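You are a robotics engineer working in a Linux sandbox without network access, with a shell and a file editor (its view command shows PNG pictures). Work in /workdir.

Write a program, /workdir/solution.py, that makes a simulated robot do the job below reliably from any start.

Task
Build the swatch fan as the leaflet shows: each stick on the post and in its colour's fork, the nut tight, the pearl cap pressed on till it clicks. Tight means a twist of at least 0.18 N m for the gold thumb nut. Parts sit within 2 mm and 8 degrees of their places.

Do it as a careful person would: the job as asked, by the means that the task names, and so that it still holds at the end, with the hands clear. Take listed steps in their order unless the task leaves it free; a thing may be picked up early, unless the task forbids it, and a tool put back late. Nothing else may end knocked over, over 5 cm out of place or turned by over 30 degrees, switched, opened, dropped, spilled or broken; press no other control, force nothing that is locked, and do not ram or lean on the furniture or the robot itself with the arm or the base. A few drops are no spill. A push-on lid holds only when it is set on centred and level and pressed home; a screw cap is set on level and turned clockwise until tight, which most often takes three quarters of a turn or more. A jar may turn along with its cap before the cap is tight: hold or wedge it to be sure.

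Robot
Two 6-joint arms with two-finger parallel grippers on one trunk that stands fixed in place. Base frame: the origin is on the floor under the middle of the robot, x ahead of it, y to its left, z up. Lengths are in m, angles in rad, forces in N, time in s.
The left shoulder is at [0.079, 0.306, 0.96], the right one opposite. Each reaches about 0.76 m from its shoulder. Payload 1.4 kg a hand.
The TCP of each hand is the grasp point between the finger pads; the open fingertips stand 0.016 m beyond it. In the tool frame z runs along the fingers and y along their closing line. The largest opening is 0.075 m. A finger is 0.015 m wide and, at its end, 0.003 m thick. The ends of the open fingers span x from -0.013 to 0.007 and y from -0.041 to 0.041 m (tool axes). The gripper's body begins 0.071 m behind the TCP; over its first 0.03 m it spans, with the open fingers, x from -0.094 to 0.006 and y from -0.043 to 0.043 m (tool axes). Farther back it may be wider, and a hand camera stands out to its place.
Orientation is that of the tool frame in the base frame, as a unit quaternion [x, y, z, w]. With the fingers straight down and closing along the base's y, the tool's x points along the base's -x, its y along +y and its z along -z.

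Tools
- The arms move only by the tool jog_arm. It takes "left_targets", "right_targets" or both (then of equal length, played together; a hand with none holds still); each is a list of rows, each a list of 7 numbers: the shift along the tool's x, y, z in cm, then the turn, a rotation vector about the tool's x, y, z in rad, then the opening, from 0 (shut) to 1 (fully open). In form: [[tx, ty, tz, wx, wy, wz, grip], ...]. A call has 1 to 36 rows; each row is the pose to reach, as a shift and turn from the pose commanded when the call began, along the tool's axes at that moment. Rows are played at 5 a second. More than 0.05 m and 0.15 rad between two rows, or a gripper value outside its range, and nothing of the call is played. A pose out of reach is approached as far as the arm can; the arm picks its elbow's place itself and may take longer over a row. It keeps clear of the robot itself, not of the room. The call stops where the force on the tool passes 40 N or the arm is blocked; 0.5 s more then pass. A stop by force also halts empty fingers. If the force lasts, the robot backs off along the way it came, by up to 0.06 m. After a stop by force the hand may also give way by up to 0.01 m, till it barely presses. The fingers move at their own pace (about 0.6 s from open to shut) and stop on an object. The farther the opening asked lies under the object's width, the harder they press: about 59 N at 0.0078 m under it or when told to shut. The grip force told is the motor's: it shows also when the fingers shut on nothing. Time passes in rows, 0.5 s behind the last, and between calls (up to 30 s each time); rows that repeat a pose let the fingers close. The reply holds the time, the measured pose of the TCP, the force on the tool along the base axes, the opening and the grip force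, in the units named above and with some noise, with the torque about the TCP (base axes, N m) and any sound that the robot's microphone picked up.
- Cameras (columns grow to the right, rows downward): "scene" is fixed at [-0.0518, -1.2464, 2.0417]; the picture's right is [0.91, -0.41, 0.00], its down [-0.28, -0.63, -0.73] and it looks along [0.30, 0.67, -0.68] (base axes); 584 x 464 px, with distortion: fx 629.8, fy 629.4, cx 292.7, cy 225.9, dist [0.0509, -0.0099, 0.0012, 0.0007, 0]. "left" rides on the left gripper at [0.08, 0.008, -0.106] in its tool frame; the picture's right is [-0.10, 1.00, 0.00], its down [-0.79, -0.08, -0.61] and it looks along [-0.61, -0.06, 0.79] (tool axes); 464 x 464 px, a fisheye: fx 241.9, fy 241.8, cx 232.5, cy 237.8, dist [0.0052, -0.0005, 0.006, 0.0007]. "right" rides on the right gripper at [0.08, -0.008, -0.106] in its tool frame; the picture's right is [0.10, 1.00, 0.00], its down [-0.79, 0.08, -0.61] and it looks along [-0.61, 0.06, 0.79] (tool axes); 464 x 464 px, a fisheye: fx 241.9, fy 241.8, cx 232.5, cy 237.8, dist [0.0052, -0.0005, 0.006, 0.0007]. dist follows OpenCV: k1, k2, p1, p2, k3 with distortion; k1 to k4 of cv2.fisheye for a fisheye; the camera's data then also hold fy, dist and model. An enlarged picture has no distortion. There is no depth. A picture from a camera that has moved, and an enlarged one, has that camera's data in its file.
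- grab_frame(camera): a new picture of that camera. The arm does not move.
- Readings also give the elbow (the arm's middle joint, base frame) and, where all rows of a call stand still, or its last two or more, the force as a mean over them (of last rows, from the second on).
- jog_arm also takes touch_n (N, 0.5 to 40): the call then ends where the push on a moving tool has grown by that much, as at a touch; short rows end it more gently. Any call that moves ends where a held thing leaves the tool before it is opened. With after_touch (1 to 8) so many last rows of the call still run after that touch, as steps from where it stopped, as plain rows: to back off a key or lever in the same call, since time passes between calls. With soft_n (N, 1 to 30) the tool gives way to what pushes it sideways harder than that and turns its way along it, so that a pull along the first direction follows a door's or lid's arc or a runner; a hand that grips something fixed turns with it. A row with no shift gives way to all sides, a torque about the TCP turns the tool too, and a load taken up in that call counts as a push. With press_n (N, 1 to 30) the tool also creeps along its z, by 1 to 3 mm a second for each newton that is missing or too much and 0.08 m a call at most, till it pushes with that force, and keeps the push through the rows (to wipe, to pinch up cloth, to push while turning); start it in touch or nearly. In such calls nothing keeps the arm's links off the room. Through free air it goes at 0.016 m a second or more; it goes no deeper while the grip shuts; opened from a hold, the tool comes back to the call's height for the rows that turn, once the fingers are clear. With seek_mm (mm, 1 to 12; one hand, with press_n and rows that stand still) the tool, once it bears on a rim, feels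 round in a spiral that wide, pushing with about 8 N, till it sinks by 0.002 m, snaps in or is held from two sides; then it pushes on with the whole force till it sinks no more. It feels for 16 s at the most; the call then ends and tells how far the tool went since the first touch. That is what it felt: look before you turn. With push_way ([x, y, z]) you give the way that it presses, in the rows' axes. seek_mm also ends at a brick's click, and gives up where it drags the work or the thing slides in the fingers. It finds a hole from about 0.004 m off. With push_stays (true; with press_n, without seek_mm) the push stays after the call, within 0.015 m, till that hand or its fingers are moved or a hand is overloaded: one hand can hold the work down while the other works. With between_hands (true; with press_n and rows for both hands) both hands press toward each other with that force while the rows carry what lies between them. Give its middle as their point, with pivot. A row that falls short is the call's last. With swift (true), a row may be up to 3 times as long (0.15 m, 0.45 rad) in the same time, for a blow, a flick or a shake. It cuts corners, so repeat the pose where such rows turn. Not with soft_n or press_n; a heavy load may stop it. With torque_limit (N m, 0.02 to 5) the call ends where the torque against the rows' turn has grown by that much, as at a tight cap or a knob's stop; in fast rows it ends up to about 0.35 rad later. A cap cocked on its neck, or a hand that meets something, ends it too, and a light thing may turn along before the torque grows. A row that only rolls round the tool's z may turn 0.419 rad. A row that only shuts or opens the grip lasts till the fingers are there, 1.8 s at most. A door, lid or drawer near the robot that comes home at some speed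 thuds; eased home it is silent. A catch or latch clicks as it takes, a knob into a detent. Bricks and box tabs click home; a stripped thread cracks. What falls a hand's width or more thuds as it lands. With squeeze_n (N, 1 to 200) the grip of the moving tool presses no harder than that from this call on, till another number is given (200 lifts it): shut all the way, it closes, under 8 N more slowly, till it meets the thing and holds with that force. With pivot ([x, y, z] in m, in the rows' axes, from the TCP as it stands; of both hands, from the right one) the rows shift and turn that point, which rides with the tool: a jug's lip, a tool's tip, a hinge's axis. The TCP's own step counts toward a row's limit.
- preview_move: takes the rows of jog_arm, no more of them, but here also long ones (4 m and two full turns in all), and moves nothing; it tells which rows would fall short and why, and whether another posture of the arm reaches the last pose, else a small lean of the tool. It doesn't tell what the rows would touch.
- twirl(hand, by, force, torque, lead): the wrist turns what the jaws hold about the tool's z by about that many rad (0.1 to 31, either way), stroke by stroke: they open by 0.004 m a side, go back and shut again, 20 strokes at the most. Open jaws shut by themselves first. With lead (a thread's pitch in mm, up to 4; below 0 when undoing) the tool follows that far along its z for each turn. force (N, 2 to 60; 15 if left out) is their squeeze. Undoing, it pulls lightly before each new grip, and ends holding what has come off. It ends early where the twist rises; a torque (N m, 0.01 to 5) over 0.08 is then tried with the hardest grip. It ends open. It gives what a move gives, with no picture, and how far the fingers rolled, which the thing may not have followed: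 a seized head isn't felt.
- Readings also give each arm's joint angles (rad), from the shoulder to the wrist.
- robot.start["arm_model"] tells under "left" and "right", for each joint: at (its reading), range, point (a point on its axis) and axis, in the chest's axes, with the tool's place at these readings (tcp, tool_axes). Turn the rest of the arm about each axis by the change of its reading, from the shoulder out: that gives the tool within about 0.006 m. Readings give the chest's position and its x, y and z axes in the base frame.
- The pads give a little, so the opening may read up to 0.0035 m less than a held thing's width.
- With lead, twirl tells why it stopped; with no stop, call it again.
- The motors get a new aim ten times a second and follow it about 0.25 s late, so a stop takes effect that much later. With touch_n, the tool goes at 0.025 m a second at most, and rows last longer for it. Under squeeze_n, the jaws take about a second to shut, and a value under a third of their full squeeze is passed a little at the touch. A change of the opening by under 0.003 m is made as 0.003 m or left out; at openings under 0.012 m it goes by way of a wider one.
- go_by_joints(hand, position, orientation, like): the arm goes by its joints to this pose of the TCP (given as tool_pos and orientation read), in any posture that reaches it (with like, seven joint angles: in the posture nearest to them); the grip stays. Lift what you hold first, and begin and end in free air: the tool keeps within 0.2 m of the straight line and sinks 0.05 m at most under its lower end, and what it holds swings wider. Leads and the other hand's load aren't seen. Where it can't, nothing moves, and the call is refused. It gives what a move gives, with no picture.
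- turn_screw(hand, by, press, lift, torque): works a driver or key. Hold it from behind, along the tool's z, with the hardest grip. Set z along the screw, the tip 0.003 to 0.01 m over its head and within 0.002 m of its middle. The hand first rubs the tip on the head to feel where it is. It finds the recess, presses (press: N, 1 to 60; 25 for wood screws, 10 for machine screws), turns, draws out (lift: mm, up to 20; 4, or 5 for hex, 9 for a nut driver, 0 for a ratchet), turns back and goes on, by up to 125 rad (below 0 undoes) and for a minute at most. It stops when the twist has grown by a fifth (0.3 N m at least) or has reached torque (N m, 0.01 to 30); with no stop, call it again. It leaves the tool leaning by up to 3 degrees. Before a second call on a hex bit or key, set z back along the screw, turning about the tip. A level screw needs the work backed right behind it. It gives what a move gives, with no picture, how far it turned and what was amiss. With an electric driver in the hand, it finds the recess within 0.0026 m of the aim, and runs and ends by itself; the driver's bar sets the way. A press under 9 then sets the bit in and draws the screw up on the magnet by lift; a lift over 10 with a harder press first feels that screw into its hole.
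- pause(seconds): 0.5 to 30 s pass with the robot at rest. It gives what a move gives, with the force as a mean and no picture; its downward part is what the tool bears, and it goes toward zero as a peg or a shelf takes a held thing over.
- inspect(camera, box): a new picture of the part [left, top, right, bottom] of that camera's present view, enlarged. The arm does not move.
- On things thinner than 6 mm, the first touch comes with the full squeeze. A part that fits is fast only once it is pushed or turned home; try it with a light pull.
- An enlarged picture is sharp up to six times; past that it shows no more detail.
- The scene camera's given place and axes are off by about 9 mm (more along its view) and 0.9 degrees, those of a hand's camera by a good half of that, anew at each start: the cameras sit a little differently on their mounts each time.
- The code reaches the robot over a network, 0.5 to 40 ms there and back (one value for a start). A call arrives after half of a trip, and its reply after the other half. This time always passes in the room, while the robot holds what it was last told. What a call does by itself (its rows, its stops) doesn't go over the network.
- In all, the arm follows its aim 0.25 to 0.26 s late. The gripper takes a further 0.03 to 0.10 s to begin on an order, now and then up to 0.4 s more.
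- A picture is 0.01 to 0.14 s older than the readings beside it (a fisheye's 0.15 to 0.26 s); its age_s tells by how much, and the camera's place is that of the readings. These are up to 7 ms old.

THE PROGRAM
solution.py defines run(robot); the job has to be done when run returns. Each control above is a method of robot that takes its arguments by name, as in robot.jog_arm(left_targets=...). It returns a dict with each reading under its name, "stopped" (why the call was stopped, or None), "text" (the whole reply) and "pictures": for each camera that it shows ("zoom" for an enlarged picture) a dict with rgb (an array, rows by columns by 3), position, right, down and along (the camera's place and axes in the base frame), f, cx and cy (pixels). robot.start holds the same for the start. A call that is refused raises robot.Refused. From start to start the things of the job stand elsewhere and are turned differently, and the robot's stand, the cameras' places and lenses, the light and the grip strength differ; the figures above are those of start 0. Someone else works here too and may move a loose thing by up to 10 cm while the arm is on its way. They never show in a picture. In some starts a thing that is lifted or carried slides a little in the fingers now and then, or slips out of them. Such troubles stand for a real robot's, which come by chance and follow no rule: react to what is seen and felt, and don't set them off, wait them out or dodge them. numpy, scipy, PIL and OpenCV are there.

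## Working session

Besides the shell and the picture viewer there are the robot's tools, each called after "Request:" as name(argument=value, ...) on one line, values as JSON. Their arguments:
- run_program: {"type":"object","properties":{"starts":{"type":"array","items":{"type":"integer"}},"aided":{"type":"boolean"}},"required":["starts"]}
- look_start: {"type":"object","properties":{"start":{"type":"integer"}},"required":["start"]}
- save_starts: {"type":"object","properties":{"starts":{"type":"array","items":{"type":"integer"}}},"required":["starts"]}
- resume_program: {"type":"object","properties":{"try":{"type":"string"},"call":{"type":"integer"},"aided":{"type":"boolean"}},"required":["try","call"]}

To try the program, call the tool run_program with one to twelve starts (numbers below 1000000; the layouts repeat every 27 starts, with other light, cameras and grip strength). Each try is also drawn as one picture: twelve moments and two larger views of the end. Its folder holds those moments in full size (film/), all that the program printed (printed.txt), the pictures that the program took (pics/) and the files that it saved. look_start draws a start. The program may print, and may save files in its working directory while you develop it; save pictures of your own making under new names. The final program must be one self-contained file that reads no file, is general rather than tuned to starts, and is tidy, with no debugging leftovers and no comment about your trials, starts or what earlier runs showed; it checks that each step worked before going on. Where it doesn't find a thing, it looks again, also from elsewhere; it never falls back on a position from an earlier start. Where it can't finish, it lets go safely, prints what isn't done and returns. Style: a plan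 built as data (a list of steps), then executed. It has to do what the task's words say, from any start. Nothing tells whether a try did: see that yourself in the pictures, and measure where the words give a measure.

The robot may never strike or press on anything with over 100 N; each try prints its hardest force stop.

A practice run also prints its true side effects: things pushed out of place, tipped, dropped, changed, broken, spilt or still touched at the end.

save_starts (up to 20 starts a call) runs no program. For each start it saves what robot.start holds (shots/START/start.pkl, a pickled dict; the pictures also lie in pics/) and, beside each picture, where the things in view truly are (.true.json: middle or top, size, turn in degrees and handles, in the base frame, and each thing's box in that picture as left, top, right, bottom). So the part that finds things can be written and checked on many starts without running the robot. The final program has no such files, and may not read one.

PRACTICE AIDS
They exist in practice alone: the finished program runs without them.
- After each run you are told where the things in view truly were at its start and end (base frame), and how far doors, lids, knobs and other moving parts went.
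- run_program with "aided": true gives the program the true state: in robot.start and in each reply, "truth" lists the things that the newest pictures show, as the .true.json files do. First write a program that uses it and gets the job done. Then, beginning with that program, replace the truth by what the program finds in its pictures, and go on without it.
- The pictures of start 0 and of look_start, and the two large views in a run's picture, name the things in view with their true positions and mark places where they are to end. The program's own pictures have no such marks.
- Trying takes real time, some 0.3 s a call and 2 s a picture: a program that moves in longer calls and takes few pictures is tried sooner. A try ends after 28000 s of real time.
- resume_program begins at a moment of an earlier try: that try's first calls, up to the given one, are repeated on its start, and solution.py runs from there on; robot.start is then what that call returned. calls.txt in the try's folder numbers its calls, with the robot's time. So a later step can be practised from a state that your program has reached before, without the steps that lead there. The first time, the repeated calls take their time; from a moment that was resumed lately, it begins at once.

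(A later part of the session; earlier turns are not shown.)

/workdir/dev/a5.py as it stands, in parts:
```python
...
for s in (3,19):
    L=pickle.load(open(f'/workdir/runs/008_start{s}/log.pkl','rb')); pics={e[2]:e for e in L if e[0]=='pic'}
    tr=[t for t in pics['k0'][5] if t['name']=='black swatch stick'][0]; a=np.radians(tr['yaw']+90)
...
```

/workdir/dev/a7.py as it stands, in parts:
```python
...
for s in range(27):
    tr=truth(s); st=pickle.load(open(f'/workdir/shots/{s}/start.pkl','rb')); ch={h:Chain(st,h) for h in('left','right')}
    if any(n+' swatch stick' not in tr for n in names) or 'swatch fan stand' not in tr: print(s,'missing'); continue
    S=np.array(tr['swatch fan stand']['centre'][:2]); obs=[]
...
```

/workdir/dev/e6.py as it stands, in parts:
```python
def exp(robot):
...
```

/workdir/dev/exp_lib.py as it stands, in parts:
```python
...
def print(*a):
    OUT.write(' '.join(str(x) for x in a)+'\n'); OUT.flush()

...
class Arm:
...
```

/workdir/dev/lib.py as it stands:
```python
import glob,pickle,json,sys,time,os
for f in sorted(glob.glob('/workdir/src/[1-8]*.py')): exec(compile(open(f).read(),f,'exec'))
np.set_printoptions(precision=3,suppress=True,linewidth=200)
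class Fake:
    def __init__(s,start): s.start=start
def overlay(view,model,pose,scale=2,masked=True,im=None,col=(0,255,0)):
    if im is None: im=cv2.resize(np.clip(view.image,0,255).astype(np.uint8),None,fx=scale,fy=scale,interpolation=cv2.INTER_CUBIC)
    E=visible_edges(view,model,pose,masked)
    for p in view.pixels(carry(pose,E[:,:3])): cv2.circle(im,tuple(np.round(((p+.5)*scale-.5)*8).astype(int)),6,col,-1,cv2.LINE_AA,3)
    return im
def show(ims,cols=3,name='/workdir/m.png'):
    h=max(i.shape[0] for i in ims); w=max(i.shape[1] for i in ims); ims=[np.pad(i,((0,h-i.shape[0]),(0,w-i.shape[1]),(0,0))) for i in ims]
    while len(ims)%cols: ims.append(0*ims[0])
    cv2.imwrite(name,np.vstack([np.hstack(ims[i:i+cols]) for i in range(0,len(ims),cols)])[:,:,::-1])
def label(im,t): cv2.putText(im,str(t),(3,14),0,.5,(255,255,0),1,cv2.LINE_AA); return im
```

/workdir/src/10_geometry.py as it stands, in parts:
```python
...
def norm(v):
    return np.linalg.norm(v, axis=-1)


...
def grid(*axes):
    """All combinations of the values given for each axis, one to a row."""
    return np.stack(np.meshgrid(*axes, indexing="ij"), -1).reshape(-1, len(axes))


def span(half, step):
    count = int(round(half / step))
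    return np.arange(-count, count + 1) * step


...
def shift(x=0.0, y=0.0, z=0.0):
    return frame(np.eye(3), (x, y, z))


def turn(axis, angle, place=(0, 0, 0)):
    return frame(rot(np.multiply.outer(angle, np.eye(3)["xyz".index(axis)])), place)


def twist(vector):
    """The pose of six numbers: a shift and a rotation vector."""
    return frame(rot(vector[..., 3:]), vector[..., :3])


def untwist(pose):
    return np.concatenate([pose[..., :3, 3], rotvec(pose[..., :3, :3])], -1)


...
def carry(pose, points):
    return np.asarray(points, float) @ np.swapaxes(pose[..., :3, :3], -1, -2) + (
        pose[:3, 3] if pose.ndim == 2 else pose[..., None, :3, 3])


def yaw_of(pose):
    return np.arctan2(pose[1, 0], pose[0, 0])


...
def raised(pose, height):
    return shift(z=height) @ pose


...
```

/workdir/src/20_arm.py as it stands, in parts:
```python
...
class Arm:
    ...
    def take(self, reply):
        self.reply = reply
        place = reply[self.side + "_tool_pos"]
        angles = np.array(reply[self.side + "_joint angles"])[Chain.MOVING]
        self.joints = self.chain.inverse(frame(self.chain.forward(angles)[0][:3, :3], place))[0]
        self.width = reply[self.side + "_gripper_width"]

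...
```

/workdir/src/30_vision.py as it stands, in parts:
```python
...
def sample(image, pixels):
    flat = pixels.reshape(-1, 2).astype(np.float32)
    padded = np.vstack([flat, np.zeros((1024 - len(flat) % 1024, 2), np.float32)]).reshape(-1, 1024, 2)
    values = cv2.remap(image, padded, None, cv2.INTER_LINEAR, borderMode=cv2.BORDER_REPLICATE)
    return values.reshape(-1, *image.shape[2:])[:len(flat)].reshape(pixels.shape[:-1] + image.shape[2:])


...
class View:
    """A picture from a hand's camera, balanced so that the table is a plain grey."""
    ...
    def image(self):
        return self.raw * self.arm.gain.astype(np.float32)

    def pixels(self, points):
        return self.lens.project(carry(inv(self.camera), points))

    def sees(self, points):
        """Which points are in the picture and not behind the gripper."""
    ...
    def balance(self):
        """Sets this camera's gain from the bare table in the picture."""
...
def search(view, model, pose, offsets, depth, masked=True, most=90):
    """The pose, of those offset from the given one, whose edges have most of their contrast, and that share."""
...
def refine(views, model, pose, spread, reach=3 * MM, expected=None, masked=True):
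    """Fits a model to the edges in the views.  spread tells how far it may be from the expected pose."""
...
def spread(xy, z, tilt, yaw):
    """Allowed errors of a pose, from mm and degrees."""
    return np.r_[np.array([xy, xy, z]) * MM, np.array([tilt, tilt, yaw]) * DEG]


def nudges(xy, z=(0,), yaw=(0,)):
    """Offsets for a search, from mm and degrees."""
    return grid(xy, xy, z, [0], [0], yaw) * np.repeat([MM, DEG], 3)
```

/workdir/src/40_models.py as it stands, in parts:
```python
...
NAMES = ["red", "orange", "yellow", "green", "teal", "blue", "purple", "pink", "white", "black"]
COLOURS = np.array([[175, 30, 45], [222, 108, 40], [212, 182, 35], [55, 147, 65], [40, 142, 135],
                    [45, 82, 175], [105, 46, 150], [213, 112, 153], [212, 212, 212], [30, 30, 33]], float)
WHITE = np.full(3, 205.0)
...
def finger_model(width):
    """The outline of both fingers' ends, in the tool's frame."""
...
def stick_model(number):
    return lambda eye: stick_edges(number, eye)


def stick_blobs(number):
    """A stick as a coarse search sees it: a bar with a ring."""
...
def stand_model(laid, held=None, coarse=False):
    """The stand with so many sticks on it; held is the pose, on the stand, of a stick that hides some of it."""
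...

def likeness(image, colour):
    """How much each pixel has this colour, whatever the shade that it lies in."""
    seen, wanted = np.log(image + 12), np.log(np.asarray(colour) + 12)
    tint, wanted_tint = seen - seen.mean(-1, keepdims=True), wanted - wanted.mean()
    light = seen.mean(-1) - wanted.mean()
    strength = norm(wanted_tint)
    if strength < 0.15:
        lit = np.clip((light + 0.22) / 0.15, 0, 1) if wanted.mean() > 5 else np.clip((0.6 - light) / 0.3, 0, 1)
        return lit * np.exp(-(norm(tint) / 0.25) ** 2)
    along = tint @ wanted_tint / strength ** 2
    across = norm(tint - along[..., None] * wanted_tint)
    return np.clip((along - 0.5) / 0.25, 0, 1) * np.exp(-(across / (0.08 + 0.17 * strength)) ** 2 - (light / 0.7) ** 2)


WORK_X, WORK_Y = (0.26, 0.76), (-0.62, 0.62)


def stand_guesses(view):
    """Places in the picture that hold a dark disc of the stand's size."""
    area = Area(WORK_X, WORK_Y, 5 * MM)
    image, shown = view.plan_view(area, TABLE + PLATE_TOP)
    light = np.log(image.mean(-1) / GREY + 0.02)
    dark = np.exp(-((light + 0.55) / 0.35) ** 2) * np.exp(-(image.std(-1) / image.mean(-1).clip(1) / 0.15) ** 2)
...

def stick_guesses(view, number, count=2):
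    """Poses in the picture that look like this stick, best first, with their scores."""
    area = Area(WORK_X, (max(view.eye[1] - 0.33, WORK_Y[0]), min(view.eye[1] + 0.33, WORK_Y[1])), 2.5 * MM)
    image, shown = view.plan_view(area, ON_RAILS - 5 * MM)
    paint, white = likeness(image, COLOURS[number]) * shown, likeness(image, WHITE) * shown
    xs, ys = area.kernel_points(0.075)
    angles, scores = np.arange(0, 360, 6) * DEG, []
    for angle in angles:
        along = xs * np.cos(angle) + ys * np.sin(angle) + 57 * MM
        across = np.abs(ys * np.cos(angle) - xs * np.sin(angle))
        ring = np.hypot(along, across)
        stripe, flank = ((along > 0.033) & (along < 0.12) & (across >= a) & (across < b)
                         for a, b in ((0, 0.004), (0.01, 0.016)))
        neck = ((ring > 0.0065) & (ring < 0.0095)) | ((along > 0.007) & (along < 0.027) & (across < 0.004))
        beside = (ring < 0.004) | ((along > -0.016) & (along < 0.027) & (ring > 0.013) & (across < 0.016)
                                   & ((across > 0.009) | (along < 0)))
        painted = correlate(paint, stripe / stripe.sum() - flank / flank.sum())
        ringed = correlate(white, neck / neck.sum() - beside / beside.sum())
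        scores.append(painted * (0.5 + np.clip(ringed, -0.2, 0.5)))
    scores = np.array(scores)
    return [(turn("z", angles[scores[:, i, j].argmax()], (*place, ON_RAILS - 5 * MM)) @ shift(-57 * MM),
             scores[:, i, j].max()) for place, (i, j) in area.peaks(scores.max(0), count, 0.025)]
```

View /workdir/m.png

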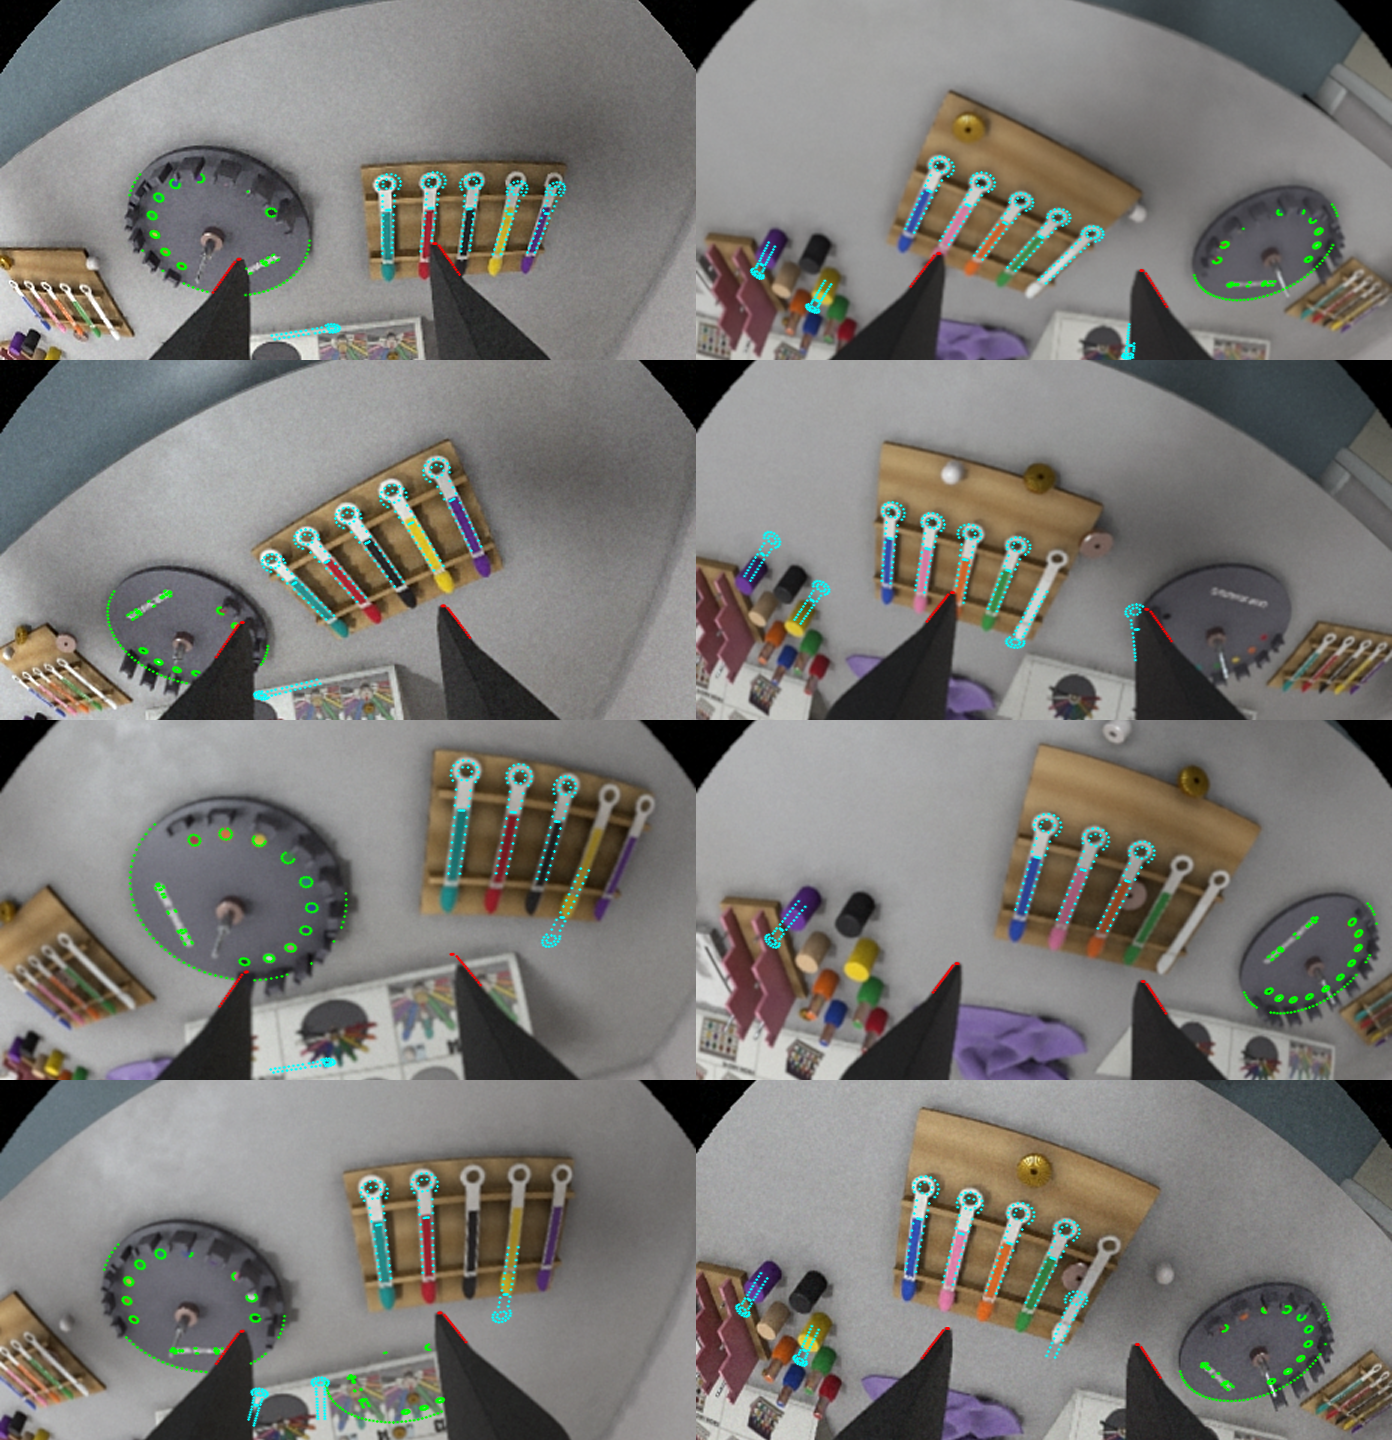

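```bash
cd /workdir/src && python3 - <<'E'
s=open('40_models.py').read()
a=s.index('def likeness'); b=s.index('WORK_X, WORK_Y')
s=s[:a]+'''def likeness(image, colour):
    """How much each pixel has this colour, whatever the shade that it lies in."""
    seen, wanted = np.log(image + 12), np.log(np.asarray(colour) + 12)
    tint, wanted_tint = seen - seen.mean(-1, keepdims=True), wanted - wanted.mean()
    light = seen.mean(-1) - wanted.mean()
    strength = norm(wanted_tint)
    if strength < 0.15:
        lit = (light + 0.9) / 0.2 if wanted.mean() > 5 else (0.65 - light) / 0.3
        return np.clip(lit, 0, 1) * np.exp(-(norm(tint) / 0.25) ** 2)
    along = tint @ wanted_tint / strength ** 2
    across = norm(tint - along[..., None] * wanted_tint)
    return np.clip((along - 0.45) / 0.25, 0, 1) * np.exp(-(across / (0.08 + 0.17 * strength)) ** 2 - light ** 2)


def pale_lines(image, cells):
    """How much each pixel belongs to something white that is narrower than so many cells."""
    light = np.log(image.min(-1) + 12).astype(np.float32)
    proud = cv2.morphologyEx(light, cv2.MORPH_TOPHAT, cv2.getStructuringElement(cv2.MORPH_ELLIPSE, (cells, cells)))
    return np.clip((proud - 0.05) / 0.15, 0, 1) * likeness(image, WHITE)


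'''+s[b:]
s=s.replace('''    paint, white = likeness(image, COLOURS[number]) * shown, likeness(image, WHITE) * shown
''','''    white = pale_lines(image, 9) * shown
    paint = white if NAMES[number] == "white" else likeness(image, COLOURS[number]) * shown
''').replace('def stick_guesses(view, number, count=2):','def stick_guesses(view, number, count=5):')
s=s.replace("painted * (0.5 + np.clip(ringed, -0.2, 0.5))","np.maximum(painted, 0) * (0.25 + np.clip(ringed, -0.2, 0.75))")
s+='''

def fit_stand(view, pose, laid, reach, held=None, slack=(1.5, 0.3)):
    """The stand, sought up to so many mm from a pose; slack is the doubt in height (mm) and level (degrees)."""
    level = turn("z", yaw_of(pose), (*pose[:2, 3], TABLE))
    holding = None if held is None else inv(level) @ held
    if reach > 3:
        rough = stand_model(laid, holding, coarse=True)
        heights = span(2 * slack[0], 6) if slack[0] > 3 else [0]
        pose = search(view, rough, level, nudges(span(reach, max(2, reach / 6)), heights, span(0.7 * reach, 2)), 3 * MM)[0]
        pose = search(view, rough, pose, nudges(span(3, 1), span(3, 3), span(2, 1)), 2 * MM)[0]
        holding = None if held is None else inv(pose) @ held
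    level = turn("z", yaw_of(pose), (*pose[:2, 3], TABLE))
    return refine([view], stand_model(laid, holding), pose, spread(10, *slack, 6), 2.5 * MM, level)


def find_stand(view, laid, slack):
    """The best fit of the stand anywhere in the picture, or None."""
    fits = []
    for place in stand_guesses(view):
        offsets = nudges(span(12, 4), span(slack[0], 12), np.arange(0, 360, 4))
        pose = search(view, stand_model(laid, coarse=True), shift(*place, TABLE), offsets, 3 * MM)[0]
        fits.append(fit_stand(view, pose, laid, 10, slack=slack))
        if is_stand(fits[-1]):
            return fits[-1]
    return None


def is_stand(fit):
    return fit.support > 0.62 and fit.count > 55


def fit_stick(view, number, pose, reach, slack=(2, 1)):
    """A stick, sought up to so many mm from a pose; slack is the doubt in height (mm) and level (degrees)."""
    expected = pose
    if reach > 2:
        heights = span(1.5 * slack[0], 5)
        middle = shift(57 * MM)
        for offsets, depth in ((nudges(span(reach, 2), heights, span(min(reach, 12), 2)), 2.2 * MM),
                               (nudges(span(2, 1), span(slack[0] / 2, 2.5), span(2, 1)), 1.5 * MM)):
            pose = search(view, stick_blobs(number), pose, untwist(middle @ twist(offsets) @ inv(middle)), depth)[0]
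        expected = raised(pose, expected[2, 3] - pose[2, 3])
    fit = refine([view], stick_model(number), pose, spread(10, *slack, 8), 1.8 * MM, expected)
    points = carry(fit.pose, grid(np.arange(35, 92, 4), [-1.5, 1.5], [0]) * MM)
    points = points[view.sees(points)]
    if len(points) < 6 or likeness(sample(view.image, view.pixels(points)), COLOURS[number]).mean() < 0.3:
        return fit._replace(support=0.0)
    return fit


def is_stick(fit):
    return fit.support > 0.66 and fit.count > 40


def find_stick(view, number):
    """The best fit of this stick anywhere in the picture, or None."""
    fits = [fit_stick(view, number, pose, 10, (12, 3)) for pose, score in stick_guesses(view, number) if score > 0.1]
    fits = [fit for fit in fits if is_stick(fit)]
    return max(fits, key=lambda fit: fit.support * fit.count ** 0.3, default=None)
'''
open('40_models.py','w').write(s)
E
cd ../dev && cat > t1.py <<'E'
from lib import *
ims=[]
for s in (3,5,10,19):
    st=pickle.load(open(f'/workdir/shots/{s}/start.pkl','rb')); arms={h:Arm(Fake(st),h) for h in('left','right')}
    L=pickle.load(open(f'/workdir/runs/008_start{s}/log.pkl','rb')); pics={e[2]:e for e in L if e[0]=='pic'}
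    for nm in('sL','sR'):
        e=pics[nm]; A=arms[e[1]]; A.take(e[4]); v=View(e[3],A); v.balance(); tr={t['name']:t for t in e[5]}
        fm=finger_model(v.width); P,sc=search(v,fm,v.tool,grid(span(12,1.5),span(12,1.5),span(12,1.5),[0],[0],[0])*MM,1.2*MM,False)
        f=refine([v],fm,P,spread(5,5,.5,.5),2*MM,v.tool,False); A.mount=inv(inv(v.tool)@f.pose)@A.mount
        t=time.time(); f=find_stand(v,0,(15,3)); print(s,nm,f and ('%.2f %d'%(f.support,f.count)),'%.1fs'%(time.time()-t))
        for k in range(10):
            T_=tr.get(NAMES[k]+' swatch stick'); o=[]
            for P,sc in stick_guesses(v,k):
                if sc<.1: continue
                f=fit_stick(v,k,P,10,(12,3)); d=-1 if not T_ else int(1e3*norm(carry(f.pose,[.057,0,0])[:2]-T_['centre'][:2]))
                if f.support>.45 or 0<=d<15: o.append('%.2f s%.2f n%d d%d'%(sc,f.support,f.count,d))
            if o or (nm=='sL')==(k in(0,2,4,6,9)): print('    ',NAMES[k],' | '.join(o))
        print('%.1fs'%(time.time()-t))
E
time python3 t1.py
```

```text
3 sL 0.98 153 0.9s
     red 0.57 s0.93 n83 d16 | 0.18 s0.93 n83 d13
     yellow 0.58 s0.86 n82 d15 | 0.21 s0.86 n82 d20 | 0.21 s0.86 n82 d15
     teal 0.61 s0.88 n83 d15 | 0.23 s0.88 n83 d15 | 0.22 s0.88 n83 d12
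     purple 0.55 s1.00 n98 d20 | 0.25 s0.86 n85 d33 | 0.17 s0.99 n97 d18 | 0.12 s0.47 n45 d110
     white 0.92 s0.64 n67 d386 | 0.80 s0.67 n69 d363 | 0.68 s0.75 n73 d405 | 0.52 s0.67 n68 d343 | 0.40 s0.61 n60 d427
     black 0.65 s0.93 n90 d16
10.2s
3 sR 0.83 147 0.8s
     orange 0.63 s0.82 n75 d3 | 0.18 s0.78 n74 d7
     green 0.45 s0.82 n79 d1 | 0.13 s0.81 n78 d8 | 0.12 s0.82 n78 d4
     blue 0.55 s0.83 n78 d4 | 0.17 s0.81 n76 d5 | 0.15 s0.83 n79 d8
     pink 0.59 s0.78 n71 d3 | 0.24 s0.74 n69 d5 | 0.16 s0.79 n72 d5
     white 0.99 s0.94 n95 d7 | 0.69 s0.95 n97 d3 | 0.59 s0.53 n56 d190 | 0.58 s0.58 n61 d29 | 0.51 s0.56 n53 d165
     black 0.26 s0.46 n33 d399
11.1s
5 sL None 2.3s
     red 0.66 s0.87 n83 d7 | 0.20 s0.87 n83 d5
     yellow 0.75 s0.87 n82 d5 | 0.23 s0.87 n82 d4
     teal 0.65 s0.87 n83 d10 | 0.19 s0.88 n85 d10 | 0.19 s0.41 n39 d10
     purple 0.71 s0.90 n86 d3 | 0.21 s0.90 n86 d2
     white 0.94 s0.62 n65 d395 | 0.75 s0.63 n64 d375 | 0.59 s0.63 n63 d407 | 0.51 s0.66 n66 d358 | 0.46 s0.54 n43 d232
     black 0.62 s0.93 n90 d6 | 0.24 s0.49 n30 d185
11.5s
5 sR None 2.4s
     orange 0.43 s0.86 n75 d1 | 0.17 s0.86 n75 d5
     green 0.58 s0.87 n82 d2 | 0.16 s0.87 n82 d2 | 0.16 s0.84 n80 d6
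     blue 0.49 s0.87 n82 d5 | 0.17 s0.87 n82 d4 | 0.15 s0.84 n80 d11
     pink 0.72 s0.87 n82 d5 | 0.23 s0.87 n82 d3 | 0.22 s0.81 n75 d7
     white 0.99 s0.95 n92 d5 | 0.68 s0.99 n99 d3
     black 0.38 s0.49 n46 d749
14.4s
10 sL 0.95 212 1.0s
     red 0.56 s0.78 n74 d13
     orange 0.24 s0.83 n79 d605
     yellow 0.50 s0.84 n80 d17
     teal 0.69 s0.82 n79 d10
     purple 
     white 0.85 s0.70 n53 d516 | 0.73 s0.61 n56 d495 | 0.62 s0.56 n47 d408 | 0.56 s0.67 n60 d520 | 0.46 s0.59 n47 d430
     black 0.70 s0.77 n74 d15
12.0s
10 sR 0.87 194 1.1s
     orange 0.62 s0.86 n82 d3
     green 0.52 s0.86 n82 d4 | 0.13 s0.40 n39 d7
     blue 0.64 s0.87 n82 d2 | 0.19 s0.18 n22 d13 | 0.18 s0.87 n82 d3
     pink 0.83 s0.84 n78 d4 | 0.23 s0.84 n78 d3
     white 1.00 s0.99 n99 d4 | 0.65 s0.56 n56 d17 | 0.52 s0.60 n64 d12 | 0.46 s0.46 n32 d138
15.2s
19 sL 0.95 163 1.0s
     red 0.63 s0.87 n82 d10 | 0.18 s0.87 n82 d9
     yellow 0.61 s0.86 n82 d9 | 0.15 s0.86 n82 d8
     teal 0.71 s0.87 n82 d8 | 0.21 s0.87 n82 d9
     purple 0.31 s0.86 n82 d11
     white 0.95 s0.81 n59 d444 | 0.75 s0.63 n64 d412 | 0.61 s0.64 n64 d445 | 0.48 s0.61 n62 d401
     black 0.69 s0.86 n82 d8 | 0.47 s0.48 n31 d398 | 0.30 s0.45 n33 d331
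12.3s
19 sR 0.90 176 1.8s
     orange 0.74 s0.88 n83 d5 | 0.23 s0.87 n82 d4
     green 0.70 s0.88 n83 d9 | 0.24 s0.45 n45 d321 | 0.20 s0.88 n83 d9 | 0.19 s0.87 n82 d7
     blue 0.66 s0.93 n89 d2 | 0.22 s0.88 n89 d5
     pink 0.77 s0.87 n82 d2 | 0.24 s0.87 n82 d4 | 0.22 s0.87 n82 d2
     white 0.91 s1.00 n100 d11 | 0.62 s0.58 n61 d25 | 0.60 s0.47 n48 d344
     black 0.36 s0.48 n49 d813 | 0.23 s0.46 n47 d806 | 0.21 s0.48 n35 d437
14.1s
real	1m42.221s
user	2m5.955s
sys	0m4.405s
```

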